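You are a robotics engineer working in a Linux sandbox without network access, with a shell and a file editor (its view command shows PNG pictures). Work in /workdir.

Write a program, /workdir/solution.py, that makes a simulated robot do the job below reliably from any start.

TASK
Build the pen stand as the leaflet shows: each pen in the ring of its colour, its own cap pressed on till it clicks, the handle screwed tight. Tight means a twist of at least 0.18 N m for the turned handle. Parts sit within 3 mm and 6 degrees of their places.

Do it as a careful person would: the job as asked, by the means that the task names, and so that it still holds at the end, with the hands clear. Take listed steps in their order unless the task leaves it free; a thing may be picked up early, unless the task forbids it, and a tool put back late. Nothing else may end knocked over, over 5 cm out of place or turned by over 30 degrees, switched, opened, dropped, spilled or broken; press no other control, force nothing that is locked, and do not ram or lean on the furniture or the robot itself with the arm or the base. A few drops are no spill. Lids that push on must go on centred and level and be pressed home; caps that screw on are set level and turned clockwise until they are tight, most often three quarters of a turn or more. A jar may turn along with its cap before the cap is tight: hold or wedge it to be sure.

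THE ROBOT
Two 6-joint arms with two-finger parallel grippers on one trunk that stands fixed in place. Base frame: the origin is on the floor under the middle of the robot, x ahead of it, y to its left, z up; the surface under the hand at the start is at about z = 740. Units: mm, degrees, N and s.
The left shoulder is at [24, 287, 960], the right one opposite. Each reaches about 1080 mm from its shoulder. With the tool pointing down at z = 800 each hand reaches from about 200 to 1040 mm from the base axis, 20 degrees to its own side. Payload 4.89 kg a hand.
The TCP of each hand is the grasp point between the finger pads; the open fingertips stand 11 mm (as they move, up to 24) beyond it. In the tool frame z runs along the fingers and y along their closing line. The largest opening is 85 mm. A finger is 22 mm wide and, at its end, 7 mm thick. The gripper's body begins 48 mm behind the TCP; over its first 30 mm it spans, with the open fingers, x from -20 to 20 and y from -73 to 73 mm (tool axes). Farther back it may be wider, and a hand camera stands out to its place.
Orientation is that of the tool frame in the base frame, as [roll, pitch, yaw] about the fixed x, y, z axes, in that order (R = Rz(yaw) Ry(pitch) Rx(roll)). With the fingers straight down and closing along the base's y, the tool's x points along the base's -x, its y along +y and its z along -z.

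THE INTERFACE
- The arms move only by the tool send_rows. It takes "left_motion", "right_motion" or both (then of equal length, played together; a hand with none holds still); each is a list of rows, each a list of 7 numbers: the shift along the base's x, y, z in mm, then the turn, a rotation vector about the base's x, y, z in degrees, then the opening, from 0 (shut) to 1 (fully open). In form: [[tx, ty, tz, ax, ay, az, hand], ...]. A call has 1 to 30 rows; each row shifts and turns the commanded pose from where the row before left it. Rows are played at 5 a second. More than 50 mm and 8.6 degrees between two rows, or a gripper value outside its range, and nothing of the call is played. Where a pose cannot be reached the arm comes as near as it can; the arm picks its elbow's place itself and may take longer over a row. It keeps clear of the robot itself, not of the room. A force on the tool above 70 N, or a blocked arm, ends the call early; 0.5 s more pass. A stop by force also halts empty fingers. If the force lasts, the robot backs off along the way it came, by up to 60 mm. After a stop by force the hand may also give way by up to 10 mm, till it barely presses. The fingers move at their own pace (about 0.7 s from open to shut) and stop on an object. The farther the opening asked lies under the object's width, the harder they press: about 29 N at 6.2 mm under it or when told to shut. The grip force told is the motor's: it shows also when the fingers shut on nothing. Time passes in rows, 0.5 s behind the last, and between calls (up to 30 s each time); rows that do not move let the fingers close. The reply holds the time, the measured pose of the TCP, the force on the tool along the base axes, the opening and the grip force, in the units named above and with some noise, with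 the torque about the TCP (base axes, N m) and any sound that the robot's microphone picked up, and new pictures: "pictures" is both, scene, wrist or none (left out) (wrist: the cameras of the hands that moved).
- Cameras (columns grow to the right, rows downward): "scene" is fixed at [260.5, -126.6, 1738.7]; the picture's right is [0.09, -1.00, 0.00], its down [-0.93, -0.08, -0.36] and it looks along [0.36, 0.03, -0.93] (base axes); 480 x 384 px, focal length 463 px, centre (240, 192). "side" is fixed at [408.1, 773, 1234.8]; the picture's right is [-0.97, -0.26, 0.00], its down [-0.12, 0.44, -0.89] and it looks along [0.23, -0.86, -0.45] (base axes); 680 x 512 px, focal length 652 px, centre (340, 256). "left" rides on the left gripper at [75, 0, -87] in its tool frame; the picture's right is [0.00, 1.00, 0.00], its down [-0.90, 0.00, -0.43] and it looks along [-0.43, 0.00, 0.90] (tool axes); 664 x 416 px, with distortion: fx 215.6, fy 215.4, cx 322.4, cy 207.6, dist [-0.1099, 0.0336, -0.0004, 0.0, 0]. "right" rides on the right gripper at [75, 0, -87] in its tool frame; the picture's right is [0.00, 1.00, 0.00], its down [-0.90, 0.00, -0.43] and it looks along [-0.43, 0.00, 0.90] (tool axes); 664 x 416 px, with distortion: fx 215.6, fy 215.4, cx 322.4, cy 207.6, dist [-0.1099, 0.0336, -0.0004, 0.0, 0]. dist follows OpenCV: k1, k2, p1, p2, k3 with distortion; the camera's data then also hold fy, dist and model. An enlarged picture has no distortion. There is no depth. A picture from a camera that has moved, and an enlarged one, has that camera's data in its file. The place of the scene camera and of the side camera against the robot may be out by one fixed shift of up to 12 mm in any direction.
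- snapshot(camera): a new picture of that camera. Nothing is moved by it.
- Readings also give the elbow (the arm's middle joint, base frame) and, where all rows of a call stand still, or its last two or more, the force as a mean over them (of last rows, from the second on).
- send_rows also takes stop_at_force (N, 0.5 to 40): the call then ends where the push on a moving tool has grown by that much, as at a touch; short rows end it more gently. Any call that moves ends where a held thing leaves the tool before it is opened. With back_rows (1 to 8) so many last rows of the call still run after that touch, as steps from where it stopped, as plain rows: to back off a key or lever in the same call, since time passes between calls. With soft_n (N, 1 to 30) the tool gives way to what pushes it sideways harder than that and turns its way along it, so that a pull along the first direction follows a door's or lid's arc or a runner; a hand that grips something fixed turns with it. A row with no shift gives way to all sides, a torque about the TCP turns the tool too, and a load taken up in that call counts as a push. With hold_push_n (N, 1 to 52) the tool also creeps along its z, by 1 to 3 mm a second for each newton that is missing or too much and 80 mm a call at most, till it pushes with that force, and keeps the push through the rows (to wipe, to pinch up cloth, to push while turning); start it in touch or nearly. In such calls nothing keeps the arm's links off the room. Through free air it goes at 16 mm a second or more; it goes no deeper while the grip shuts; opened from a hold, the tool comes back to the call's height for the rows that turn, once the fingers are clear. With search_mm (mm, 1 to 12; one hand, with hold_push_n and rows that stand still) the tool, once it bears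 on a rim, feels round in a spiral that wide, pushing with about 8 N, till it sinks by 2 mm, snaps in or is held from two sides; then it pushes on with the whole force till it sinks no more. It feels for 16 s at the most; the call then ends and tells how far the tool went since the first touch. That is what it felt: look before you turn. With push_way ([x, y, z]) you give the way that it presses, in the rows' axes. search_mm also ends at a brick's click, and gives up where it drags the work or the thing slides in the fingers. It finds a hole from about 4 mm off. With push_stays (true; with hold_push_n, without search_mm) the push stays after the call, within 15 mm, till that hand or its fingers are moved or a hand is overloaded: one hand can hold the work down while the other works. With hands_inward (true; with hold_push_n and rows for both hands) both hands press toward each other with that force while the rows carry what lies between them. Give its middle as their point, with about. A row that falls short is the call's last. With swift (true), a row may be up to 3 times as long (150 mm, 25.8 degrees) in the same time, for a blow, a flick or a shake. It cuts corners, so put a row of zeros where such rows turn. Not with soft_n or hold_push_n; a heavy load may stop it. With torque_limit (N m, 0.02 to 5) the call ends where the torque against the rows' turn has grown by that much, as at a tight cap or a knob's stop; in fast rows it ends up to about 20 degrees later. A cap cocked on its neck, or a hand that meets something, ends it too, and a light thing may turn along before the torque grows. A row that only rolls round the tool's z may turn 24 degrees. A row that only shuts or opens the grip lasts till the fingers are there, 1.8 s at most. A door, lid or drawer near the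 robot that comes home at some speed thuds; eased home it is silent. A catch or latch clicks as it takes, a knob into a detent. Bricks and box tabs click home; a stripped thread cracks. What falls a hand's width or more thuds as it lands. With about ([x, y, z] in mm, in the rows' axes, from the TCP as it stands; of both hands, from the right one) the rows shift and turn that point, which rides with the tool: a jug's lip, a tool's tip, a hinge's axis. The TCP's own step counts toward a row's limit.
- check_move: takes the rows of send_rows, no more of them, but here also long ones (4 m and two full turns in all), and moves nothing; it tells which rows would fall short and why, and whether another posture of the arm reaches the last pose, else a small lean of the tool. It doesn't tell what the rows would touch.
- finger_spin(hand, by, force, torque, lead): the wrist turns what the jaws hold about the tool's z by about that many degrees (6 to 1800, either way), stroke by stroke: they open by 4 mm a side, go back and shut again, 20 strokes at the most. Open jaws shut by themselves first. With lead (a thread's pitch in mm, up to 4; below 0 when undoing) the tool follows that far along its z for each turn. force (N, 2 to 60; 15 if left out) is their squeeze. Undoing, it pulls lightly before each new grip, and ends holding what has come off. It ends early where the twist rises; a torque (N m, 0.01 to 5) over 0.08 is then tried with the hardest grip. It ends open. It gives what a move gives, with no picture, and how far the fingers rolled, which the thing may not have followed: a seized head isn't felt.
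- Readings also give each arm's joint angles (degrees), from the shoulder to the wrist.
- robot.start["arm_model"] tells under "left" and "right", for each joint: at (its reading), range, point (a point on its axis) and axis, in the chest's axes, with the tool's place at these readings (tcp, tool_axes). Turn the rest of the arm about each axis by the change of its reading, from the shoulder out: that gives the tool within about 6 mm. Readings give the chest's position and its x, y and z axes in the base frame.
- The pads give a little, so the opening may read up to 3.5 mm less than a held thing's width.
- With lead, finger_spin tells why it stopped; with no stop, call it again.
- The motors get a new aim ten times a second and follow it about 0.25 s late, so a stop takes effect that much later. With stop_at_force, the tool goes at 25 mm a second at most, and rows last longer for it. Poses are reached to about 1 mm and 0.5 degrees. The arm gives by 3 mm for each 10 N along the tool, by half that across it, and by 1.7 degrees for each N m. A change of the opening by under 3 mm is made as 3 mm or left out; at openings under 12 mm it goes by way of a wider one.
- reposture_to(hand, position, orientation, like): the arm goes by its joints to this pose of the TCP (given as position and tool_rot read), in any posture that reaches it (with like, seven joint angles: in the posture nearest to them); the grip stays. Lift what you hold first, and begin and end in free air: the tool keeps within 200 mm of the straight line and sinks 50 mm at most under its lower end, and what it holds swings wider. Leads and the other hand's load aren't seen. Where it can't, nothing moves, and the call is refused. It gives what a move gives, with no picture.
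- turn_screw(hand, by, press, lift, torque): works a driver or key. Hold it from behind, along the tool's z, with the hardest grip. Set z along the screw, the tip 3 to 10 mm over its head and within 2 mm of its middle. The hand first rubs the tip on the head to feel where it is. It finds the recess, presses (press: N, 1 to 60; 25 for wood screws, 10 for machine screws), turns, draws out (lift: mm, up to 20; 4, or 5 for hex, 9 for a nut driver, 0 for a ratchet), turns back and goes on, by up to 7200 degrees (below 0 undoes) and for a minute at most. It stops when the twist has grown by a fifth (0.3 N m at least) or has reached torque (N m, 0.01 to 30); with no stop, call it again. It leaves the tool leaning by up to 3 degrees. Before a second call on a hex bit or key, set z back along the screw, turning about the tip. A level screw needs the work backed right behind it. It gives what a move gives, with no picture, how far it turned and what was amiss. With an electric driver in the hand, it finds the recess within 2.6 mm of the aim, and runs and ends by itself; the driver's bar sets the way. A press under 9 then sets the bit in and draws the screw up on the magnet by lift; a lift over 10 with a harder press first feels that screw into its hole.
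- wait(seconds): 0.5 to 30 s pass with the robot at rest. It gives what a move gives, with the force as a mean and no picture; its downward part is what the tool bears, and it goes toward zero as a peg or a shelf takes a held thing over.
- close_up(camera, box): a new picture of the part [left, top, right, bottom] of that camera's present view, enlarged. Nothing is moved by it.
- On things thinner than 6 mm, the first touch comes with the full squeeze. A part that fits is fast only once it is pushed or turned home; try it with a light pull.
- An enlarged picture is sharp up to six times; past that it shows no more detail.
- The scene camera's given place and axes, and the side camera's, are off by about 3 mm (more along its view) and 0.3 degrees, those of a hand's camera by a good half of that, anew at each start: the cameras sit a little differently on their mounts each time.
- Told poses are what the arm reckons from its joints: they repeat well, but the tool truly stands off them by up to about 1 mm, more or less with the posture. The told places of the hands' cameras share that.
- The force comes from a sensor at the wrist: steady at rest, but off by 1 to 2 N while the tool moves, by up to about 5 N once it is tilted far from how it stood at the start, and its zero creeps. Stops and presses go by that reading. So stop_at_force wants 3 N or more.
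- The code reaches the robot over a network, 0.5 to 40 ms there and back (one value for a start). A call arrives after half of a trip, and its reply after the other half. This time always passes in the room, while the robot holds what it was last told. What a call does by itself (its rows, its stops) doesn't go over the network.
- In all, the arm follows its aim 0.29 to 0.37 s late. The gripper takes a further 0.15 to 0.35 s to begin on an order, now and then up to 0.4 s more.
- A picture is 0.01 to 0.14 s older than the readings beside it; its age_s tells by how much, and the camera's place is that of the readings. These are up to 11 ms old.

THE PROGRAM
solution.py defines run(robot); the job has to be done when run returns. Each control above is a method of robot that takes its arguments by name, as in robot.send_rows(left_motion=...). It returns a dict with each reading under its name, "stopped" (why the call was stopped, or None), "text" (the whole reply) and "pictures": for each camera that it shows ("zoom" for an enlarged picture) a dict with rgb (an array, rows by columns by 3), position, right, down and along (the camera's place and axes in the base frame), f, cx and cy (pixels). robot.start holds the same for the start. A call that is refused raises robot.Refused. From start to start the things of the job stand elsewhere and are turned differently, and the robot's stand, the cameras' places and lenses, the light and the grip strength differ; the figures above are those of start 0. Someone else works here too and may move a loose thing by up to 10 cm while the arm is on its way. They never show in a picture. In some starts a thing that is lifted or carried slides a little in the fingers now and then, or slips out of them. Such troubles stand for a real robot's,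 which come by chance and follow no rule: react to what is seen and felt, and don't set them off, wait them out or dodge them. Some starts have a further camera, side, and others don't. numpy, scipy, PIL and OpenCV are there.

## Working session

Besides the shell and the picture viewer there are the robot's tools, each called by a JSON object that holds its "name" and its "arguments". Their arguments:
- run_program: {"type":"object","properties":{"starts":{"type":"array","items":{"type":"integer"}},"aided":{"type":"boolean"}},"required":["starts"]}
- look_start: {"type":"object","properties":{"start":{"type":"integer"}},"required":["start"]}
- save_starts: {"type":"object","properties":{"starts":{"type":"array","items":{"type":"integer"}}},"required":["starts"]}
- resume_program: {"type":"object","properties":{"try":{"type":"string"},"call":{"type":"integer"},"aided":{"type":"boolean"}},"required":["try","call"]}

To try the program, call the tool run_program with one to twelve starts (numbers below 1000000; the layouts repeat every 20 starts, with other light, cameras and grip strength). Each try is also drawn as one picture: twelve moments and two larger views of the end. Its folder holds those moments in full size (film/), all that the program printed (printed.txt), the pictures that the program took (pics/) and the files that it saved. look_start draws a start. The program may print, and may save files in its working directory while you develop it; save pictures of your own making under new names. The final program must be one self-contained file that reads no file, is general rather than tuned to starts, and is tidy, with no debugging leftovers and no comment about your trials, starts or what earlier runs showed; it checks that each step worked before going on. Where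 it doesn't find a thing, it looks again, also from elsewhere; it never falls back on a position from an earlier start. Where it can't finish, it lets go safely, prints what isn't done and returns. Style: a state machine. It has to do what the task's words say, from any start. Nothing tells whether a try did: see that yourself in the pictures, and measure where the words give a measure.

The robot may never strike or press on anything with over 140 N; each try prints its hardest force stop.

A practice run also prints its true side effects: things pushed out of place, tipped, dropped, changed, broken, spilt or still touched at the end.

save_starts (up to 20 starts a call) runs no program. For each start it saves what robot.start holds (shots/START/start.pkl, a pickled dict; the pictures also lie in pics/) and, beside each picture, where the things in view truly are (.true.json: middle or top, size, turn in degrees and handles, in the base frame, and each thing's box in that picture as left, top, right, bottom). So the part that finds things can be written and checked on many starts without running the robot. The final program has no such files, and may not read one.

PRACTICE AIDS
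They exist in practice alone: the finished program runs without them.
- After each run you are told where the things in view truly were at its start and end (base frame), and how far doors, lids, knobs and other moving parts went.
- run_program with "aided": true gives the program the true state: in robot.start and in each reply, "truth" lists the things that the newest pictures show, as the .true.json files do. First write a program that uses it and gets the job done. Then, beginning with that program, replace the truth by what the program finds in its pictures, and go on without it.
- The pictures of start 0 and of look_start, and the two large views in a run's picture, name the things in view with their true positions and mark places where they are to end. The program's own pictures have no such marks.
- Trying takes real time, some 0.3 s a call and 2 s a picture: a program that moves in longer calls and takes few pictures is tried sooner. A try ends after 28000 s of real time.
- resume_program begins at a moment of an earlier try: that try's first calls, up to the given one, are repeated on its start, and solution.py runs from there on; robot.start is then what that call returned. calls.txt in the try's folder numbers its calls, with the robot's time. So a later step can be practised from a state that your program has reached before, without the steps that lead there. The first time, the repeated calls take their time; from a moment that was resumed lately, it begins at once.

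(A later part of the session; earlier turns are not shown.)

```bash
cd /workdir && cat src/40_stand.py src/45_part.py
```

```text
# ------------------------------------------------------------------ the base

RINGS_SCORE = 0.55  # from this score on, spot_base has found the base
STAND_SCORE = 0.16  # from this score on, spot_stand has found the stand


def level_grid(low, high, step, z):
    xs, ys = np.arange(low[0], high[0], step), np.arange(low[1], high[1], step)
    return np.stack(np.meshgrid(xs, ys, [z], indexing="ij"), -1)[:, :, 0]


def best_circle(maps, grid, phases):
    """Places seven rings where each gathers the most from its map. Gives the score and the base."""
    step, best = length(grid[1, 0] - grid[0, 0]), (-1.0, None)
    for phase in phases:
        shifts = np.int32(np.rint(Base(np.zeros(3), phase).rings()[:, :2] / step))
        score = sum(np.roll(image, -shift, (0, 1)) for image, shift in zip(maps, shifts)) / 7
        index = np.unravel_index(np.argmax(score), score.shape)
        if score[index] > best[0]:
            best = float(score[index]), Base(grid[index], phase)
    return best


def spot_base(view, z):
    """Seeks seven rings of any colours on a circle. Gives the score and the base."""
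    step = 2.0
    grid = level_grid((250, -500), (1000, 500), step, z)
    pixels = view.project(grid)
    tint = tint_of(sample(view.rgb, pixels) + 6.0)
    radius = np.hypot(*np.mgrid[-12:13, -12:13]) * step
    ring = np.float32((radius > 9.5) & (radius < 15.5))
    around = np.float32((radius > 18.5) & (radius < 22.5))
    contrast = np.linalg.norm(cv2.filter2D(tint, -1, ring / ring.sum() - around / around.sum()),
                              axis=-1)
    contrast = np.sqrt(np.minimum(contrast, 0.2) / 0.2) * view.shows(pixels)
    return best_circle([contrast] * 7, grid, np.arange(0, RING_STEP, 2.0))


def steps_in(profiles, span):
    """Where each row falls from 1 to 0, in samples, and how cleanly it does so."""
    total = np.pad(np.cumsum(profiles, 1), ((0, 0), (1, 0)))
    inside = total[:, span:-span] - total[:, :-2 * span]
    outside = total[:, 2 * span:] - total[:, span:-span]
    best, rows = np.argmax(inside - outside, 1), np.arange(len(profiles))
    inside, outside = inside[rows, best], outside[rows, best]
    return best + inside + outside - 0.5, (inside - outside) / span


class Base:
    """The pose of the base: the middle of its top face, and the bearing of ring 0."""

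    def __init__(self, centre, phase):
        self.centre = np.array(centre, float)
        self.phase = float(phase)

    def rings(self):
        return self.centre + RING_CIRCLE * heading(self.phase + RING_STEP * np.arange(7))

    def corners(self):
        return self.centre + BASE_RADIUS * heading(np.arange(0, 360, 30))

    def ring_colours(self, view):
        spokes = heading(np.arange(0, 360, 10))
        pixels = view.project(self.rings()[:, None] + 12.7 * spokes)
        return np.median(sample(view.rgb, pixels), axis=1)

    def ring_edges(self, view, covers=()):
        """Points on the rings' rims, as ring numbers and rays in the camera's axes."""
        spokes, radii = heading(np.arange(0, 360, 8)), np.arange(10.0, 24.1, 0.25)
        numbers, edges = [], []
        for number, middle in enumerate(self.rings()):
            points = middle + spokes[:, None] * radii[:, None]
            pixels = view.project(points)
            free = view.shows(pixels).all(1)
            for part in covers:
                free &= ~part.hides(view, points[:, 8::16], 1.5).any(1)
            if free.sum() < 6:
                continue
            tint = tint_of(sample(view.rgb, pixels[free]))
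            ring, wood = np.median(tint[:, 10:18], (0, 1)), np.median(tint[:, 40:46], (0, 1))
            if length(ring - wood) < 0.035:
                continue
            share = np.clip((tint - wood) @ (ring - wood) / length(ring - wood) ** 2, 0, 1)
            index, clean = steps_in(share, 6)
            found = middle + spokes[free] * (radii[0] + 0.25 * index)[:, None]
            edges.extend(found[clean > 0.55])
            numbers.extend([number] * int(np.sum(clean > 0.55)))
        rays = (np.reshape(edges, (-1, 3)) - view.place) @ view.axes
        return np.array(numbers, int), unit(rays)

    def fitted(self, views, covers=(), calibrate=False):
        """The base as these views show it, or None. Calibrating also corrects their camera."""
        base, eye = self, views[0].eye
        for _ in range(3):
            edges = [base.ring_edges(view, covers) for view in views]

            def misses(p):
                if calibrate:
                    eye.mount = p[5:].copy()
                rings, result = Base(p[:3], p[3]).rings(), []
                for view, (numbers, rays) in zip(views, edges):
                    view.correct()
                    rays = rays @ view.axes.T
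                    points = view.place + rays * ((p[2] - view.place[2]) / rays[:, 2:])
                    result.append(np.linalg.norm(points - rings[numbers], axis=1) - p[4])
                return np.concatenate(result)

            def costs(p):
                expected = [(p[2] - self.centre[2]) * (0.3 if calibrate else 30),
                            (p[4] - RING_RADIUS) * 10]
                mount = p[5:] * np.repeat([1.0, 12.0], 3) if calibrate else []
                return np.concatenate([np.tanh(misses(p) / 3) * 3, expected, mount])

            if len({n for numbers, _ in edges for n in numbers}) < 4:
                return None
            guess = np.concatenate([base.centre, [base.phase, RING_RADIUS],
                                    eye.mount if calibrate else []])
            weights = robust_weights(misses(guess), 0.4, len(costs(guess)))
            best = least_squares(lambda p: costs(p) * weights, guess, method="lm").x
            good = np.abs(misses(best)) < 0.8
            base = Base(best[:3], best[3])
        return base if good.sum() > 50 and good.mean() > 0.7 else None


def robust_weights(misses, least, count):
    """Weights that mute stray misses, padded with ones up to count."""
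    limit = max(least, 2.5 * float(np.median(np.abs(misses))))
    return np.pad(1 / np.sqrt(1 + (misses / limit) ** 4), (0, count - len(misses)),
                  constant_values=1.0)


# ------------------------------------------------------------------ the parts

class Shape:
    """A solid of revolution, made of convex pieces that are lists of (station, radius).

    Stations run from the middle of the part towards its foot, the end that goes down.
    Painted pieces show the part's colour; the others are white or clear.
    """

    def __init__(self, name, painted, plain, seat, entry, grip, hold, width):
        self.name = name
        self.painted = [np.array(piece, float) for piece in painted]
        self.pieces = self.painted + [np.array(piece, float) for piece in plain]
        self.seat = seat    # level of the middle in the finished stand
        self.entry = entry  # level of the first thing that the foot meets on its way there
        self.hold = hold    # station of the pads' middle in a grip from the side
        self.grip = grip    # station of the fingertips in a grip from the top
        self.width = width  # what the fingers span in that grip
        self.top = min(piece[0, 0] for piece in self.pieces)
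        self.foot = max(piece[-1, 0] for piece in self.pieces)
        self.skin = np.vstack([self.surface(piece) for piece in self.pieces])
        ends = np.array([piece[[0, -1], 0] for piece in self.painted if piece[:, 1].max() > 5])
        self.body = ends.min(), ends.max()

    @staticmethod
    def surface(piece, step=0.7):
        corners = np.vstack([[piece[0, 0], 0], piece, [piece[-1, 0], 0]])
        points = []
        for a, b in zip(corners, corners[1:]):
            for station, radius in np.linspace(a, b, int(length(b - a) / step) + 2):
                count = int(2 * np.pi * radius / step) + 1
                points.append(heading(np.arange(count) * 360 / count) * radius + UP * station)
        return np.vstack(points)

    def radius(self, station):
        """The radius of the painted body at a station."""
        return max(np.interp(station, *piece.T, left=0, right=0) for piece in self.painted)

    def spine(self):
        """Stations along the part, and how deep inside its painted outline each of them lies."""
        if self is PEN:
            return np.array([(NIB, 2.5), (NIB + 1, 2.5), (-40, 0), (-21, 6), (-12, 8), (-3, 7),
                             (56, 5), (73, 0)]).T
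        first, last = self.body
        stations = list(np.linspace(first + 5, last - 5, 7))
        depths = [min(self.radius(s), s - first, last - s) for s in stations]
        beyond = 1.5 * self.radius(0)
        return np.append(stations, [first - beyond, last + beyond]), np.append(depths, [0, 0])


SLEEVE = Shape("sleeve", [[(-20, 11.8), (20, 11.8)]], [],
               seat=19, entry=ROD_TOP, hold=11, grip=-2, width=23.5)
DISC = Shape("disc", [[(-8, 14), (8, 14)]], [[(8, 66), (13, 66)]],
             seat=52, entry=ROD_TOP, hold=0, grip=4, width=27.3)
PEN = Shape("pen", [[(-27, 8), (61, 8)], [(-61, 1.2), (-59.5, 2.2), (-55, 2.7)]],
            [[(-55, 3.4), (-41, 6.6), (-27, 6.6)]],
            seat=48, entry=DISC_TOP, hold=12, grip=-7, width=16)
CAP = Shape("cap", [[(-20.2, 7.7), (-19, 8.6), (20.2, 8.6)]], [],
            seat=95.5, entry=NIB_TOP, hold=11, grip=-2, width=17.5)
HANDLE = Shape("handle", [[(-55, 10), (-49, 14), (-31.5, 14), (-24.5, 8)],
                          [(-24.5, 7.9), (29, 7.9)], [(29, 7.9), (41, 11), (55, 11)]], [],
               seat=115, entry=ROD_TOP, hold=0, grip=-29, width=27.3)
NIB = -57.5       # station of the middle of a pen's nib
LABEL = (14, 55)  # between these stations a pen has a white label on one side
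VOTES = 1.6       # in how many views a standing pen has to show
HOLLOW = 0.26     # an end of a cap that is darker within by more than this is its mouth


class Part:
    """A part of the kit, with what is known of its pose."""

    def __init__(self, shape, colour="brown", centre=None, axis=None):
        self.shape, self.colour = shape, colour
        self.centre, self.axis = centre, axis
        self.mark = None  # for the disc: the direction of one of its holes
        self.held = False
        self.support = np.zeros((1, 2))
        self.misses = []  # places where close views did not show it
        self.bumps = []   # points of fingertips that met something on their way to it

    def __str__(self):
        return self.shape.name if self.colour == "brown" else f"{self.colour} {self.shape.name}"

    def at(self, centre, axis):
        other = copy.copy(self)
        other.centre, other.axis = np.array(centre, float), unit(axis)
        return other

    def moved(self, shift, rotation):
        """The part after a rotation about the origin and then a shift."""
        other = self.at(rotation @ self.centre + shift, rotation @ self.axis)
        other.mark = None if self.mark is None else rotation @ self.mark
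        return other

    def take_pose(self, other):
        self.centre, self.axis, self.mark = other.centre, other.axis, other.mark

    def reversed(self):
        """The part with its painted body in the same place, but the other way round."""
        return self.at(self.station(sum(self.shape.body)), -self.axis)

    def doubles(self):
        """The part, and those of its other poses that can be mistaken for it."""
        poses = [self, self.reversed()] if self.shape in (PEN, HANDLE) else [self]
        return poses + [p.at(p.centre, -p.axis) for p in poses if self.shape is PEN]

    def station(self, station):
        return self.centre + self.axis * station

    def credit(self, centres):
        """How far to trust a sign of the part at each place, after the misses there."""
        counts = sum(np.linalg.norm(centres - miss, axis=-1) < 20 for miss in self.misses)
        return 0.6 ** counts

    def standing(self):
        return self.axis[2] < -0.85

    def skin(self, every=1):
        return self.centre + self.shape.skin[::every] @ np.array([*across(self.axis), self.axis])

    def rims(self, piece, grow=0.0):
        spokes = heading(np.arange(0, 360, 10))[:, :2] @ np.array(across(self.axis))
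        stations = piece[:, 0].copy()
        stations[[0, -1]] += [-grow, grow]
        points = self.axis * stations[:, None, None] + spokes * (piece[:, 1, None, None] + grow)
        return self.centre + points.reshape(-1, 3)

    def solid(self):
        """The pieces that cannot be seen through."""
        return self.shape.painted if self.shape is DISC else self.shape.pieces

    def bounds(self, grow):
        return np.vstack([self.rims(piece, grow) for piece in self.solid()])

    def overlaps(self, view, points, grow, pieces=None):
        """Which of the points lie inside the part's outline in a view."""
        pixels = view.project(points)
        inside = np.zeros(pixels.shape[:-1], bool)
        for piece in self.solid() if pieces is None else pieces:
            hull = view.hull(self.rims(piece, grow))
            if len(hull) > 2:
                sides = np.roll(hull, -1, 0) - hull
                inward = np.column_stack([-sides[:, 1], sides[:, 0]])
                inside |= np.all(pixels @ inward.T >= np.sum(hull * inward, 1), axis=-1)
        return inside

    def hides(self, view, points, grow):
        """Which of the points lie behind the part in a view."""
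        spine = self.station(np.linspace(self.shape.top, self.shape.foot, 13)[:, None]) - view.place
        rays = points - view.place
        nearest = spine[np.argmax(rays @ unit(spine).T, axis=-1)]
        behind = np.linalg.norm(rays, axis=-1) > np.linalg.norm(nearest, axis=-1) - 16
        return behind & self.overlaps(view, points, grow)

    def outline(self, view, spacing=1.8):
        """Points of the part on its painted outline, and the outward normals in the picture."""
        points, normals = [], []
        for piece in self.shape.painted:
            rims = self.rims(piece)
            order = cv2.convexHull(np.float32(view.project(rims)), returnPoints=False)[:, 0]
            corners = rims[np.append(order, order[0])]
            sides = np.diff(view.project(corners), axis=0)
            run = np.append(0, np.cumsum(np.linalg.norm(sides, axis=1)))
            count = np.clip(run[-1] / view.scale(corners[0]) / spacing, 8, 200)
            marks = (np.arange(int(count)) + 0.5) * run[-1] / int(count)
            spots = np.column_stack([np.interp(marks, run, c) for c in corners.T])
            sides = sides[np.clip(np.searchsorted(run, marks) - 1, 0, len(sides) - 1)]
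            free = ~self.overlaps(view, spots, 0.8, [p for p in self.solid() if p is not piece])
            points.append(spots[free])
            normals.append(unit(sides[free, ::-1] * [1, -1]))
        return np.vstack(points), np.vstack(normals)

    def edges(self, view, reach, covers):
        """Outline points, their normals, pixels per mm, and how far out the real edge lies."""
        points, normals = self.outline(view)
< truncated lines 309-321 >
...free], stations[free]
        scale = view.scale(points)
        pixel = 4 / view.scale(self.centre)
        span = int(np.clip(2.5 * pixel, 5, 14))
        offsets = np.arange(-4 * reach - span - 4, 4 * reach + span + 5) / 4
        rays = (normals * scale[:, None])[:, None] * offsets[:, None]
        rgb = sample(view.smooth, view.project(points)[:, None] + rays)
        index, clean = steps_in(likeness(balanced_tones(rgb, view.eye.gains), self.colour), span)

        # Sheen pales the rim of a round part, so its true edge may lie beyond its colour.
        gap = int(np.clip(pixel, 1, 6))
        rgb = np.log(np.pad(rgb, ((0, 0), (gap, gap), (0, 0)), "edge") + 12)
        change = rgb[:, 2 * gap:] - rgb[:, :-2 * gap]
        change = np.linalg.norm(change - 0.5 * change.mean(-1, keepdims=True), axis=-1)
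        beyond = np.arange(len(offsets)) - index[:, None]
        window = np.exp(-(beyond / np.where(beyond < 0, 3 + pixel, 10 + pixel)) ** 4)
        found = clean > 0.4
        if self.shape is PEN:
            # Where sheen or the label takes all colour from a side, any sharp edge nearby will do.
            side = (stations > PEN.painted[0][0, 0] + 1) & (stations < PEN.foot - 1)
            window[~found] = np.exp(-(offsets / reach) ** 2)
            found |= side & (np.max(change * window, axis=1) > 0.1)
        change *= window
        change = np.maximum(change - 0.8 * change.max(1, keepdims=True), 0) + 1e-9
        change *= np.abs(np.arange(len(offsets)) - np.argmax(change, 1)[:, None]) <= 2 * gap
        return points, normals, scale, np.where(found, change @ offsets / change.sum(1), np.nan)

    def fitted(self, views, play=(10, 10, 10), tilt=(20, 20), axes=None, covers=()):
        """The part as the views show it, starting from its present pose.

        play and tilt tell how far it may have shifted along and turned about the axes
        given. The result's support tells for each view how many outline points met an
        edge, and of how many.
        """
        axes = np.eye(3) if axes is None else axes
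        first = frame(self.axis, axes[:, 0] if abs(axes[:, 0] @ self.axis) < 0.8 else axes[:, 2])
        pivots = first[:, :2].T
        spread = np.concatenate([play, tilt, [0.25], np.repeat([v.doubt for v in views], 2)])
        state, part = np.zeros(len(spread)), self
        for reach in (7, 5, 3, 2, 2):
            slopes, misses, shares = [], [], []
            for number, view in enumerate(views):
                points, normals, scale, out = part.edges(view, reach, covers)
                moves = [np.tile(a, (len(points), 1)) for a in axes.T]
                moves += [np.cross(np.radians(p), points - part.centre) for p in pivots]
                block = np.zeros((len(points), len(state)))
                for column, move in enumerate(moves):
                    drift = view.project(points + move) - view.project(points)
                    block[:, column] = np.sum(drift * normals, 1) / scale
                block[:, 5] = 1
                block[:, 6 + 2 * number:8 + 2 * number] = normals
                noise = 0.35 + 0.7 / scale
                miss = out - block[:, 5:] @ state[5:]
                shares.append((np.sum(np.abs(miss) < 1.5 * noise), len(miss)))
                limit = np.maximum(1.5 * noise, 0.6 * (reach - 2))
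                weight = np.nan_to_num(1 / noise / np.sqrt(1 + (miss / limit) ** 4))
                slopes.append(block * weight[:, None])
                misses.append(np.nan_to_num(miss) * weight)
            state += np.linalg.lstsq(np.vstack([*slopes, np.diag(1 / spread)]),
                                     np.concatenate([*misses, -state / spread]), rcond=None)[0]
            part = self.at(self.centre + axes @ state[:3], turn(state[3:5] @ pivots) @ self.axis)
        part.support = np.array(shares)
        return part

    def quality(self):
        """The share of the outline that the views bear out."""
        met, sought = self.support.sum(0)
        return met / max(sought, 20 * len(self.support) ** 0.5)

    def merit(self):
        """The outline points that the views bear out, counted twice, less the others."""
        met, sought = self.support.sum(0)
        return 3 * met - sought

    def under_paint(self, views):
        """The part, shifted along its axis to where the views show the most of its paint."""
        stations, shifts = np.arange(*np.rint(self.shape.body)), np.arange(-45, 46)
        labelled = (stations > LABEL[0]) & (stations < LABEL[1]) & (self.shape is PEN)
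        line = self.station(np.arange(stations[0] - 45, stations[-1] + 46)[:, None, None])
        score = -np.abs(shifts) / 10
        for view in views:
            plane = frame(self.axis, view.place - self.centre).T[:2]
            spokes = heading(np.arange(-60, 61, 30))[:, :2] @ plane * (self.shape.radius(0) - 1)
            pixels = view.project(line + spokes)
            shown = view.shows(pixels)
            paint = np.max(sample(view.mask(self.colour), pixels) * shown, axis=1)
            score += np.correlate(paint, np.ones(len(stations)))
            score -= np.correlate(shown.any(1) - paint, 1.0 - labelled)
        return self.at(self.station(shifts[np.argmax(score)]), self.axis)

    def hollowness(self, views, end):
        """How much darker an end face is within than at its rim, or None if no view shows it."""
        ratios = []
        for view in views:
            if unit(view.place - self.station(end * self.shape.foot)) @ self.axis * end < 0.2:
                continue
            part = self.fitted([view], (0.5, 0.5, 0.5), (1, 1))
            face = part.station(end * self.shape.foot)
            near, side, _ = frame(part.axis, view.place - face).T

            def light(radius, bearings):
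                spots = face + radius * heading(bearings)[:, :2] @ np.array([side, near])
                return np.log(np.median(sample(view.smooth, view.project(spots)), axis=0) + 8)

            if part.quality() > 0.5:
                within = light(4.0, np.arange(0, 360, 15))
                ratios.append(min(np.max(light(7.3, b + np.arange(-20, 21, 5)) - within)
                                  for b in (0, 180)))
        return float(np.mean(ratios)) if ratios else None

    def tip_sign(self, views):
        """How plainly the views show a pen's white cone and its nib: from -1 for no to 1."""
        signs = []
        for view in views:
            aside = unit(np.cross(self.axis, view.place - self.centre)) * [[0], [11], [-11]]
            pixels = view.project(self.station(np.arange(-42, -31, 2)[:, None, None]) + aside)
            nib = view.project(self.station(NIB + np.arange(-3, 4)[:, None]))
            if view.shows(pixels).all():
                cone, *beside = np.median(sample(view.smooth, pixels), axis=0) + 8
                white = balanced_tones(cone, view.eye.gains)[1] < 0.09
                contrast = np.linalg.norm(np.log(cone / beside), axis=1).min()
                signs.append(2 * white * min(contrast / 0.3, 1) - 1)
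            if view.shows(nib).all():
                signs.append(2 * sample(view.mask(self.colour), nib).max() - 1)
        return float(np.mean(signs)) if signs else -0.2

    def seems_reversed(self, views):
        """Whether the views show a cap's mouth or a pen's foot where its top should be."""
        if self.shape is CAP:
            return (self.hollowness(views, -1) or 0) > HOLLOW
        return self.shape is PEN and self.reversed().tip_sign(views) > self.tip_sign(views) + 0.7

    def hole_mark(self, views):
        """The direction of one of the disc's holes, and how clear that answer is."""
        first, second, _ = frame(-self.axis, X).T
        phases = np.arange(100) * RING_STEP / 100
        plane = np.array([first, second])
        holes = heading(phases[:, None] + RING_STEP * np.arange(7))[..., :2] @ plane * RING_CIRCLE
        spokes = heading(np.arange(0, 360, 15))[:, :2] @ plane
        score = np.zeros(len(phases))
        for view in views:
            middles = self.station(10.5) + holes[:, :, None]
            within, around = (np.log(sample(view.smooth, view.project(middles + r * spokes)) + 12)
                              for r in (7.0, 10.5))
            contrast = np.linalg.norm(np.median(around - within, axis=2), axis=-1)
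            seen = view.shows(view.project(middles[:, :, 0]))
            score += np.sum(np.minimum(contrast, 0.12) * seen, axis=1)
        score -= np.median(score)
        offsets = wrap(phases - phases[np.argmax(score)], RING_STEP)
        weights = np.maximum(score - 0.5 * score.max(), 0) * (np.abs(offsets) < 8) + 1e-9
        phase = phases[np.argmax(score)] + np.average(offsets, weights=weights)
        rival = max(score[np.abs(offsets) > 10].max(), 0.02)
        return heading(phase)[:2] @ plane, float(score.max() / rival)

    def orient(self, views):
        """Finds a disc's holes, a cap's mouth or a pen's tip. Tells whether that is sure."""
        if self.shape is DISC:
            self.mark, clarity = self.hole_mark(views)
            return clarity > 4
        if self.shape is CAP:
            sign = sum(end * np.clip(hollow - HOLLOW, -0.2, 0.2) for end in (1, -1)
                       if (hollow := self.hollowness(views, end)) is not None)
            if sign < 0:
                self.axis = -self.axis
            return abs(sign) > 0.08
        if self.shape is PEN and not self.standing():
            sign = self.tip_sign(views) - self.reversed().tip_sign(views)
            if sign < 0:
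                self.take_pose(self.reversed())
            return abs(sign) > 0.5
        return True


def depth_map(view, colour, blanks):
    """The least and the most pixels from the edge of the colour's patches, negative outside.

    Where the view is blocked or blanked out, the map holds NaN.
    """
    known = view.without(blanks)
    mask = np.uint8(view.mask(colour) > 0.45) * known
    mask = cv2.morphologyEx(mask, cv2.MORPH_CLOSE, np.ones((3, 3), np.uint8))
    for contour in cv2.findContours(mask, cv2.RETR_EXTERNAL, cv2.CHAIN_APPROX_SIMPLE)[0]:
        if colour == "brown" and cv2.contourArea(contour) < 1500:
            cv2.drawContours(mask, [contour], 0, 1, -1)
    least, most, outside = (np.minimum(cv2.distanceTransform(image, cv2.DIST_L2, 5), 200)
                            for image in (mask, mask | (1 - known), 1 - mask))
    depth = np.dstack([least - outside, most - outside])
    depth[known == 0] = np.nan
    return depth


def likely_poses(part, views, blanks, relief, ways):
    """Rough poses at which the part would cover patches of its colour, the likeliest first.

    Each comes with its match, from 0 to 1, and with the views that show it best.
    """
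    maps = [depth_map(view, part.colour, blanks) for view in views]
    seeds, levels = [np.zeros((0, 3))], relief.heights.min() + np.arange(8, 98, 4)
    for view, depth in zip(views, maps):
        depth = np.nan_to_num(depth[..., 0])
        pixels = np.argwhere((depth > 1.5) & (depth >= cv2.dilate(depth, np.ones((3, 3))) - 0.6))
        pixels = pixels[np.unique(pixels // 3 @ [1000, 1], return_index=True)[1], ::-1]
        if len(pixels):
            points = view.on_level(pixels, levels[:, None, None])
            seeds.append(points[relief.spans(points) & (relief.gaps(points) > 3)
                                & (relief.gaps(points, 8.0) < part.shape.foot + 6)])
    seeds = np.vstack(seeds)
    seeds = seeds[np.unique(np.rint(seeds / 3) @ [1e6, 1e3, 1], return_index=True)[1]]

    def matches(middles, offsets, depths):
        """How well the points lie as deep in the colour as they should: by view, and in all."""
        fits, weights = [], []
        for view, depth in zip(views, maps):
            scale = view.scale(middles)
            least, most = np.moveaxis(sample(depth, view.project(middles + offsets)), -1, 0)
            gap = np.maximum(0.7 * (least / scale - depths), (depths - most / scale) * (depths > 0))
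            weight = np.minimum(scale, 1.0) * np.isfinite(gap)
            fit = (depths > 0) - np.clip(np.nan_to_num(gap) / 9, 0, 1)
            fits.append(np.sum(weight * fit, -1))
            weights.append(np.sum(weight * (depths > 0), -1))
        return np.array(fits), np.sum(fits, 0) / (np.sum(weights, 0) + 1.2 * np.sum(depths > 0))

    _, match = matches(seeds[:, None], 0, np.array([part.shape.radius(0)]))
    chosen = []
    while len(chosen) < 250 and len(match) and match.max() > 0.15:
        near = np.flatnonzero(np.linalg.norm(seeds - seeds[np.argmax(match)], axis=1) < 20)
        chosen += [i for i in near[np.argsort(-match[near])[:25]] if match[i] > 0.15]
        match[near] = 0
    if not chosen:
        return
    seeds = seeds[chosen]
    stations, depths = part.shape.spine()
    fits, match = matches(seeds[:, None, None], ways[:, None] * stations[:, None], depths)
    while match.max() > 0.2:
        seed, way = np.unravel_index(np.argmax(match), match.shape)
        order = np.argsort(-fits[:, seed, way])[:4]
        yield (match[seed, way], part.at(seeds[seed], ways[way]),
               [views[i] for i in order if fits[i, seed, way] > 0.5])
        near = np.linalg.norm(seeds - seeds[seed], axis=1) < 14
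        match[np.ix_(near, ways @ ways[way] > 0.7)] = 0


def nib_rays(view, colour, z):
    """Rays to the patches of a colour that would have the size of a nib at a level."""
    mask = np.uint8(view.mask(colour) > 0.5) * view.open
    _, _, stats, middles = cv2.connectedComponentsWithStats(mask)
    stats, middles = stats[1:], middles[1:]
    if not len(middles):
        return np.zeros((0, 3))
    areas = stats[:, cv2.CC_STAT_AREA] / view.scale(view.on_level(middles, z)) ** 2
    solid = sample(view.mask(colour), middles) > 0.6
    return view.rays(middles)[(areas > 5) & (areas < 70) & solid]


def find_nib(views, colour, near, reach):
    """The middle of a nib within reach of a point, if enough views agree on one."""
    rays = [nib_rays(view, colour, near[2]) for view in views]
    places = np.vstack([np.tile(view.place, (len(r), 1)) for view, r in zip(views, rays)])
    numbers, rays = np.repeat(np.arange(len(views)), [len(r) for r in rays]), np.vstack(rays)
    squares = np.eye(3) - rays[:, :, None] * rays[:, None]
    feet = np.einsum("nij,nj->ni", squares, places)
    first, second = np.nonzero(np.triu((rays @ rays.T < 0.95) & (numbers[:, None] != numbers)))
    points = np.linalg.solve(squares[first] + squares[second],
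                             (feet[first] + feet[second])[..., None])[..., 0]
    points = points[np.all(np.abs(points - near) < reach, axis=1)]
    misses = np.linalg.norm(np.einsum("nij,pj->pni", squares, points) - feet, axis=-1)
    if not len(points):
        return None
    met = misses[np.argmax(np.sum(np.maximum(1 - (misses / 2.5) ** 2, 0), axis=1))] < 2.5
    if len(set(numbers[met])) < (2 if len(views) < 5 else 3):
        return None
    return np.linalg.solve(squares[met].sum(0), feet[met].sum(0))
```

```bash
cd /workdir && cat src/50_scene.py
```

```text
# ------------------------------------------------------------------ the work place

def placed(points, pose):
    """Points of a thing that stands at pose = (x, y, z, yaw). The pose may be an array of them."""
    pose = np.asarray(pose, float)[..., None, :]
    ahead = heading(pose[..., 3])
    points = np.asarray(points, float)
    return (pose[..., :3] + points[:, :1] * ahead + points[:, 1:2] * np.cross(UP, ahead)
            + points[:, 2:] * UP)


def corners(half_x, half_y, z=0.0):
    return np.array([(-half_x, -half_y, z), (half_x, -half_y, z),
                     (half_x, half_y, z), (-half_x, half_y, z)], float)


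def sides_of(half_x, half_y):
    """The right, far, left and near side of a rectangle."""
    box = corners(half_x, half_y)
    return list(zip(box, np.roll(box, -1, 0), (-Y, X, Y, -X)))


def fit_sides(views, images, sides, guess, spans, coarse, thick=False):
    """Finds the pose at which images are brighter inside a thing's sides than outside.

    Each side is (start, end, outward) in the thing's own axes; that of a thick thing counts
    only where its face is not seen. Gives the pose and the contrast of each side.
    """
    pose, spans = np.array(guess, float), np.array(spans, float)
    for step in coarse / 2.0 ** np.arange(int(np.log2(coarse / 0.7)) + 1):
        steps = np.array([step, step, 1.0, step / 5])
        counts = np.ceil(spans / steps)
        ranges = [np.arange(-n, n + 1) * s for n, s in zip(counts, steps)]
        poses = pose + np.array(list(itertools.product(*ranges)))
        contrasts = []
        for start, end, outward in sides:
            line, inset = np.linspace(start, end, 14)[1:-1], max(step, 1.5) * np.array(outward)
            inner, outer = placed(line - inset, poses), placed(line + inset, poses)
            total, count = 0.0, 4.0
            for view, image in zip(views, images):
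                within, beyond = view.project(inner), view.project(outer)
                change = sample(image, within) - sample(image, beyond)
                seen = view.shows(within) & view.shows(beyond)
                if thick:
                    seen &= np.sum((view.place - outer) * unit(outer - inner), -1) < 25
                total, count = total + np.where(seen, change, 0).sum(1), count + seen.sum(1)
            contrasts.append(total / count)
        best = np.argmax(np.sum(np.sqrt(np.maximum(contrasts, 0)), axis=0))
        pose, spans = poses[best], steps * 1.4 * (spans > 0)
    return pose, np.array(contrasts)[:, best]


class Relief:
    """The height of the highest thing over each cell of a grid."""

    def __init__(self, points, border, step, level):
        points = np.reshape(points, (-1, 3))[:, :2]
        self.low, self.step = points.min(0) - border, step
        size = np.ceil((points.max(0) + border - self.low) / step).astype(int) + 1
        self.heights = np.full(size, level, np.float32)
        self.grown = {}

    def cells(self, points):
        return np.rint((points[..., :2] - self.low) / self.step).astype(int)

    def spans(self, points):
        cells = self.cells(points)
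        return np.all((cells >= 0) & (cells < self.heights.shape), axis=-1)

    def add_block(self, outline):
        mask = np.zeros(self.heights.shape, np.uint8)
        cv2.fillConvexPoly(mask, np.int32(self.cells(outline)[:, ::-1]), 1)
        np.maximum(self.heights, outline[0, 2], out=self.heights, where=mask > 0)

    def add_post(self, top, radius):
        self.add_block(top + radius * heading(np.arange(0, 360, 10)))

    def add_points(self, points):
        points = points[self.spans(points)]
        np.maximum.at(self.heights, tuple(self.cells(points).T), np.float32(points[:, 2]))

    def add_leaflet(self, pose):
        x, y = np.indices(self.heights.shape) * self.step + (self.low - pose[:2])[:, None, None]
        ahead = heading(pose[3])
        behind, aside = x * ahead[0] + y * ahead[1] + 3, y * ahead[0] - x * ahead[1]
        rise = np.clip(behind / np.tan(np.radians(LEAFLET_LEAN)), 0, LEAFLET_HEIGHT)
        rise *= np.abs(aside) < LEAFLET_WIDTH / 2 + 4
        self.heights = np.maximum(self.heights, np.float32(pose[2] + rise))

    def gaps(self, points, margin=0.0):
        """How far points are above everything within the margin around them."""
        if margin not in self.grown:
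            reach = margin / self.step
            disc = np.hypot(*np.mgrid[-int(reach):int(reach) + 1, -int(reach):int(reach) + 1])
            self.grown[margin] = cv2.dilate(self.heights, np.uint8(disc <= reach + 0.3))
        cells = np.clip(self.cells(points), 0, np.array(self.heights.shape) - 1)
        return points[..., 2] - self.grown[margin][cells[..., 0], cells[..., 1]]

    def clearance(self, points):
        """How much room there is about points whose lowest may keep just above the ground."""
        room, rise = 0.0, 0.3 * (points[:, 2] - points[:, 2].min())
        for margin in (1.0, 2.0, 3.5, 5.5, 9.0):
            if np.any(self.gaps(points, margin) < 1.4 + np.minimum(rise, margin)):
                break
            room = margin
        return room


class Scene:
    """What is known of the table and of the base, the tray, the leaflet and the parts on it."""

    def __init__(self, base):
        self.base = base
        self.ring_names = []
        self.table = None
        self.tray = None
        self.leaflet = None
        self.steps = [[Part(SLEEVE)], [Part(DISC)], [Part(PEN, c) for c in COLOURS],
                      [Part(CAP, c) for c in COLOURS], [Part(HANDLE)]]
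        self.parts = [part for step in self.steps for part in step]
        self.done = []
        self.seated = set()  # the parts that were let go on their seats

    def level(self, level):
        return self.base.centre[2] + level

    def home(self, part):
        """The part as it sits in the finished stand."""
        spot = self.base.centre
        if part.colour != "brown":
            spot = self.base.rings()[self.ring_names.index(part.colour)]
        return part.at(spot + UP * part.shape.seat, -UP)

    def sits_at_home(self, part):
        """Whether a part is known to sit on its place, if perhaps not yet fast."""
        off = part.centre - self.home(part).centre
        return part.standing() and length(off[:2]) < 9 and -4 < off[2] < 6

    def others(self, *parts):
        """The parts that are known to stand or lie somewhere, but for these."""
        return [p for p in self.parts if p.centre is not None and not p.held and p not in parts]

    def loose(self):
        return [p for p in self.parts if p not in self.done]

    def due(self):
        """The loose parts of the leaflet's first step that is not finished."""
        steps = ([p for p in step if p not in self.done] for step in self.steps)
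        return next(filter(None, steps), [])

    def build_in(self, part):
        part.take_pose(self.home(part))
        self.done.append(part)
        self.seated.add(part)

    def move_base(self, base):
        """Takes a new pose for the base and for what is built on it."""
        rotation = turn(UP * (base.phase - self.base.phase))
        for part in self.done:
            part.take_pose(part.moved(base.centre - rotation @ self.base.centre, rotation))
        self.base = base

    def track_base(self, views, covers):
        """Measures the base anew, and ties the views to it. Tells whether any shows it."""
        fits = [(view, self.base.fitted([view], self.done + covers)) for view in views]
        fits = [(view, base) for view, base in fits if base is not None]
        if fits:
            self.move_base(fits[0][1])
        for view, base in fits:
            view.place = view.place + self.base.centre - base.centre
        return bool(fits)

    def paint_over(self, colour, middles, views):
        """How well views show a colour's ring, with what is built into it, at each place."""
        spokes = heading(np.arange(0, 360, 45))
        marks = [10.5 * spokes, 15.5 * spokes]
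        marks += [7 * spokes + UP * (p.shape.seat - p.shape.body[0] - depth)
                  for p in self.done if p.colour == colour for depth in (1, 29)]
        points = middles[..., None, :] + np.vstack(marks)
        return np.mean([sample(view.mask(colour) * view.open, view.project(points))
                        for view in views], axis=(0, -1))

    def spot_stand(self, views, reach):
        """Seeks the colours of the stand near its known place. Gives the score and the base."""
        centre, half = self.base.centre, reach + RING_CIRCLE
        grid = level_grid(centre - half, centre + half + 1, 2.0, centre[2])
        maps = [self.paint_over(colour, grid, views) for colour in self.ring_names]
        return best_circle(maps, grid, self.base.phase + np.arange(-180, 180, 2.0))

    def stand_shows(self, views):
        """Whether the colours of the stand show at its known place about as well as anywhere."""
        score = np.mean([self.paint_over(colour, ring, views)
                         for colour, ring in zip(self.ring_names, self.base.rings())])
        return score > max(0.8 * self.spot_stand(views, 16)[0], STAND_SCORE)

    def seek_base(self, views):
        """Looks for a stand that has been moved."""
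        score, base = self.spot_stand(views, 120)
        if score > STAND_SCORE:
            self.move_base(base)

    def racks(self):
        return [placed(corners(depth, width, height) + [x, y, 0], self.tray)
                for x, y, depth, width, height in TRAY_RACKS]

    def relief(self, points, border, step, parts):
        """The relief around some points, with the fixed things and the given parts."""
        relief = Relief(points, border, step, self.level(TABLE_LEVEL))
        if self.tray is not None:
            for outline in [placed(corners(*TRAY_HALF), self.tray), *self.racks()]:
                relief.add_block(outline)
            for x, y, radius, height in TRAY_PEGS:
                relief.add_post(placed([(x, y, height)], self.tray)[0], radius)
        if self.leaflet is not None:
            relief.add_leaflet(self.leaflet)
        relief.add_post(self.base.centre, BASE_RADIUS + 1)
        relief.add_post(self.base.centre + UP * ROD_TOP, 3.5)
        for part in parts:
            relief.add_points(part.skin())
        return relief

    def walls(self):
        """Walls may rise at the table's far edge and sides, or else just beyond the work place."""
        pose, (depth, width) = self.table, TABLE_HALF
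        if pose is None:
            pose, (depth, width) = [*self.base.centre, 0], np.add(WORK_HALF, 40)
        ways = heading(pose[3] + np.array([0, 90, -90]))
        return list(zip(pose[:3] + ways * np.array([[depth], [width], [width]]), ways))

    def find_table(self, views):
        tints = [tint_of(view.smooth / view.eye.gains) for view in views]
        images = [np.clip((tint[..., 1] - tint[..., 0]) * 20, -0.5, 0.5) for tint in tints]
        guess = [*self.base.centre[:2], self.level(TABLE_LEVEL), 0]
        pose, contrasts = fit_sides(views, images, sides_of(*TABLE_HALF)[:3], guess,
                                    (140, 140, 0, 10), 20)
        self.table = pose if np.all(contrasts > 0.02) else None

    def find_tray(self, views):
        images = [view.mask("wood") for view in views]
        guess = [*self.base.centre[:2], self.level(TRAY_LEVEL), 0]
        pose, contrasts = fit_sides(views, images, sides_of(*TRAY_HALF), guess,
                                    (140, 110, 0, 14), 14, True)
        self.tray = pose if np.sum(contrasts > 0.15) >= 3 else None

    def find_leaflet(self, views):
        left, right = np.array([(5, side * LEAFLET_WIDTH / 2, 10) for side in (1, -1)])
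        rise = np.array([np.tan(np.radians(LEAFLET_LEAN)), 0, 1]) * 90
        sides = [(right, left, -X), (left, left + rise, Y), (right, right + rise, -Y)]
        images = [np.log(view.smooth[..., 2] + 10) for view in views]
        pose = [*self.base.centre[:2] + [260, 0], self.level(TABLE_LEVEL), 0]
        pose, _ = fit_sides(views, images, sides[:1], pose, (150, 0, 0, 14), 5)
        pose, contrasts = fit_sides(views, images, sides, pose, (5, 230, 0, 1), 5)
        self.leaflet = pose if contrasts[0] > 0.05 else None

    def lookalikes(self, part):
        """Outlines of known things that may show the same colour as a part."""
        things = [p.bounds(2.0) for p in self.others(part)
                  if part.colour in (p.colour, "brown") or p.shape is CAP]
        if self.leaflet is not None:
            for y in np.linspace(-0.4, 0.4, 5) * LEAFLET_WIDTH:
                for low, high in ((0, 90), (90, 180), (180, LEAFLET_HEIGHT)):
                    strip = [(0.54 * z, y + dy, z) for z in (low, high) for dy in (-44, 44)]
                    things.append(placed(strip, self.leaflet))
        spokes = heading(np.arange(0, 360, 20))
        if part.colour != "brown":
            return things + [self.home(part).centre - UP * part.shape.seat + 19 * spokes]
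        things += [ring + 13 * spokes for ring in self.base.rings()]
        if self.tray is not None:
            things += [np.vstack([rack, rack * [1, 1, 0] + UP * self.tray[2]])
                       for rack in self.racks()]
        return things

    def rests(self, part, there):
        """Whether a part that is there would have something under it."""
        skin = there.skin(5)
        gaps = self.relief(there.centre, 90, 2.0, self.others(part)).gaps(skin, 4.0)
        return gaps.min() < 8 and skin[:, 2].min() > self.level(TABLE_LEVEL) - 12

    def covers(self, part, there):
        """The things that may hide a part that is there, or be mistaken for its edge."""
        return [p for p in self.others(part) if length(p.centre - there.centre) < 170
                and (p.standing() or p.colour == part.colour)]

    def seek(self, part, views):
        """Looks for the part's outline, turned any way. Tells whether it was found."""
        level = heading(np.arange(0, 360, 10))
        flat, steep = (unit([way + UP * rise for way in level for rise in rises])
                       for rises in ((0, 0.35, -0.35), (0.8, -0.8, 2, -2, -5)))
        groups = [[-UP]] if part.shape is DISC else [[-UP, UP, *flat], steep]
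        tilt = (1, 1) if part.shape is DISC else (10, 10)
        relief = self.relief(self.base.centre + corners(*WORK_HALF), 0, 4.0,
                             [p for p in self.done if p.shape is DISC])
        best, score = None, 0.13
        for ways in groups:
            guesses = likely_poses(part, views, self.lookalikes(part), relief, np.array(ways))
            for match, guess, showing in itertools.islice(guesses, 6):
                if match < score:
                    break
                if len(showing) > 1:
                    found = guess.fitted(showing, tilt=tilt, covers=self.covers(part, guess))
                    match *= found.quality() * part.credit(found.centre)
                    if part.shape is PEN:
                        found.orient(showing)
                        match *= 0.75 + found.tip_sign(showing) / 4
                    if part.shape is DISC:
                        match *= min(0.5 + found.hole_mark(showing)[1] / 10, 1)
                    if match > score and self.rests(part, found):
                        best, score = found, match
            if score > 0.35:
                break
        if best is not None:
            part.take_pose(best)
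        return best is not None

    @staticmethod
    def votes(pen, centres, views, blanks=()):
        """In about how many views a pen's colour shows over each place where it might stand."""
        points = centres[:, None] - UP * np.array([NIB, NIB + 1, -24, -16, -6])[:, None]
        shares = [sample(view.mask(pen.colour) * view.without(blanks), view.project(points))
                  for view in views]
        return np.sqrt(np.mean(shares, axis=-1)).sum(0) * pen.credit(centres)

    def find_in_racks(self, pens, views):
        """Tells by the colours over the racks' sockets which pen stands in which."""
        centres = placed([(x, y, PEN.foot) for x, y in TRAY_SOCKETS], self.tray)
        votes = np.reshape([self.votes(pen, centres, views) for pen in pens], (-1, len(centres)))
        for row, column in zip(*linear_sum_assignment(np.maximum(votes, VOTES), maximize=True)):
            if votes[row, column] > VOTES:
                pens[row].centre, pens[row].axis = centres[column], -UP

    def stand_under(self, pen, nib):
        """Puts a standing pen under its nib. In the stand it may lean, through a disc's hole."""
        ways = unit(self.base.rings() + UP * DISC_TOP - nib)
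        pen.axis = ways[np.argmin(ways[:, 2])] if ways[:, 2].min() < -0.92 else -UP
        pen.centre = nib - pen.axis * NIB

    def find_in_stand(self, pen, views):
        """Looks for a pen's nib over the stand. Tells whether it was found."""
        nib = find_nib(views, pen.colour, self.base.centre + UP * NIB_TOP, (78, 78, 13))
        if nib is None or pen.credit(nib + UP * NIB) < 0.5:
            return False
        self.stand_under(pen, nib)
        return True

    def find_standing(self, pen, views):
        """Looks for a pen that stands on its foot anywhere, in the stand too."""
        low, high = (self.base.centre[:2] + side * np.array(WORK_HALF) for side in (-1, 1))
        feet = level_grid(low, high, 4.0, 0.0).reshape(-1, 3)
        relief = self.relief(feet, 0, 4.0, [p for p in self.done if p.shape is DISC])
        feet[:, 2] = -relief.gaps(feet)
        feet = np.vstack([feet[feet[:, 2] < self.level(DISC_TOP + 3)],
                          self.base.rings(), self.base.rings() + UP * (PEN.seat - PEN.foot)])
        votes = self.votes(pen, feet + UP * PEN.foot, views, self.lookalikes(pen))
        if votes.max() > VOTES:
            pen.centre, pen.axis = feet[np.argmax(votes)] + UP * PEN.foot, -UP
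        return votes.max() > VOTES

    def find(self, part, views):
        """Looks for the part anywhere in the views. Tells whether it was found."""
        ways = [self.seek]
        if part.shape is PEN:
            ways = [self.find_in_stand, self.seek, self.find_standing]
        return any(way(part, views) for way in ways)

    def update(self, views):
        """Finds all that is not yet built in, from the start. Gives the parts that it missed."""
        if self.table is None:
            self.find_table(views)
        if self.tray is None:
            self.find_tray(views)
        if self.leaflet is None:
            self.find_leaflet(views)
        for part in self.loose():
            part.centre = None
        if self.tray is not None:
            self.find_in_racks([p for p in self.loose() if p.shape is PEN], views)
        for part in self.due():
            if part.shape is CAP and self.in_place(part, views, 0.55):
                part.take_pose(self.home(part))
        for shape in (CAP, PEN, HANDLE, DISC, SLEEVE):
            for part in self.loose():
                if part.shape is shape and part.centre is None:
                    self.find(part, views)
        missed = [part for part in self.parts if part.centre is None]
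        for part in self.seated.intersection(missed):
            part.take_pose(self.home(part))
        return missed

    def settled(self, part):
        """The part as it would rest on the ground, if it all but lies or stands flat on it."""
        ground = part.centre[2] - self.relief(part.centre, 10, 1.0, []).gaps(part.centre, 2.0)
        if abs(part.axis[2]) > (0.998 if part.shape is DISC else 0.99):
            height, axis = part.shape.foot, part.axis * UP
        elif abs(part.axis[2]) < 0.16:
            radii = [piece[:, 1].max() for piece in part.shape.painted if piece[:, 1].max() > 5]
            height, axis = (radii[0] + radii[-1]) / 2, part.axis * [1, 1, 0]
        else:
            return None
        if abs(part.centre[2] - ground - height) > 4:
            return None
        return part.at([*part.centre[:2], ground + height], axis)

    def refit(self, part, views):
        """Corrects the pose of a loose part by close views. Tells whether they show it."""
        if part.shape is PEN and part.standing():
            for reach in (16, 28):
                nib = find_nib(views, part.colour, part.station(NIB), (reach, reach, 16))
                if nib is not None:
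                    self.stand_under(part, nib)
                    return True
            return False
        covers = self.covers(part, part)
        found = max((guess.fitted(views, tilt=(15, 15), covers=covers) for guess in part.doubles()),
                    key=lambda p: p.quality() + (p.tip_sign(views) / 5 if p.shape is PEN else 0))
        if found.quality() < 0.5:
            return False
        flat = self.settled(found)
        if flat is not None:
            found = flat.fitted(views, (5, 5, 0.01), (0.01, 0.01 if flat.axis[2] else 10),
                                covers=covers)
        part.take_pose(found)
        return True

    def study(self, part, views):
        """Measures a part and its neighbours in close views. Tells whether they show the part."""
        if not (self.refit(part, views) or self.find(part, views) and self.refit(part, views)):
            return False
        for other in self.others(part, *self.done):
            if sum(view.shows(view.project(other.bounds(0))).all() for view in views) > 1:
                self.refit(other, views)
        return True

    def shift_of(self, part, view):
        """How far a last view shows a part to be off its known place; None if it is gone."""
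        if part.shape is PEN and part.standing():
            nib = part.station(NIB)
            rays = nib_rays(view, part.colour, nib[2])
            shifts = view.place + rays * (nib[2] - view.place[2]) / rays[:, 2:] - nib
            shift = min(shifts, key=length, default=None)
        else:
            covers = [p for p in self.covers(part, part) if str(p) != str(part)]
            found = part.fitted([view], (1.5, 1.5, 0.01), (1, 1), covers=covers)
            shift = found.centre - part.centre if found.quality() > 0.4 else None
        return shift if shift is not None and length(shift) < 4 else None

    def in_place(self, part, views, quality=0.4):
        """Whether the views show a part at its place in the stand."""
        home = self.home(part)
        if part.shape is PEN:
            return find_nib(views, part.colour, home.station(NIB), (6, 6, 4)) is not None
        covers = [p for p in self.done if p is not part and p.shape is not SLEEVE]
        found = home.fitted(views, (6, 6, 6), (1, 1), covers=covers)
        off = found.centre - home.centre
        return found.quality() > quality and length(off[:2]) < 9 and abs(off[2]) < 3.5
```

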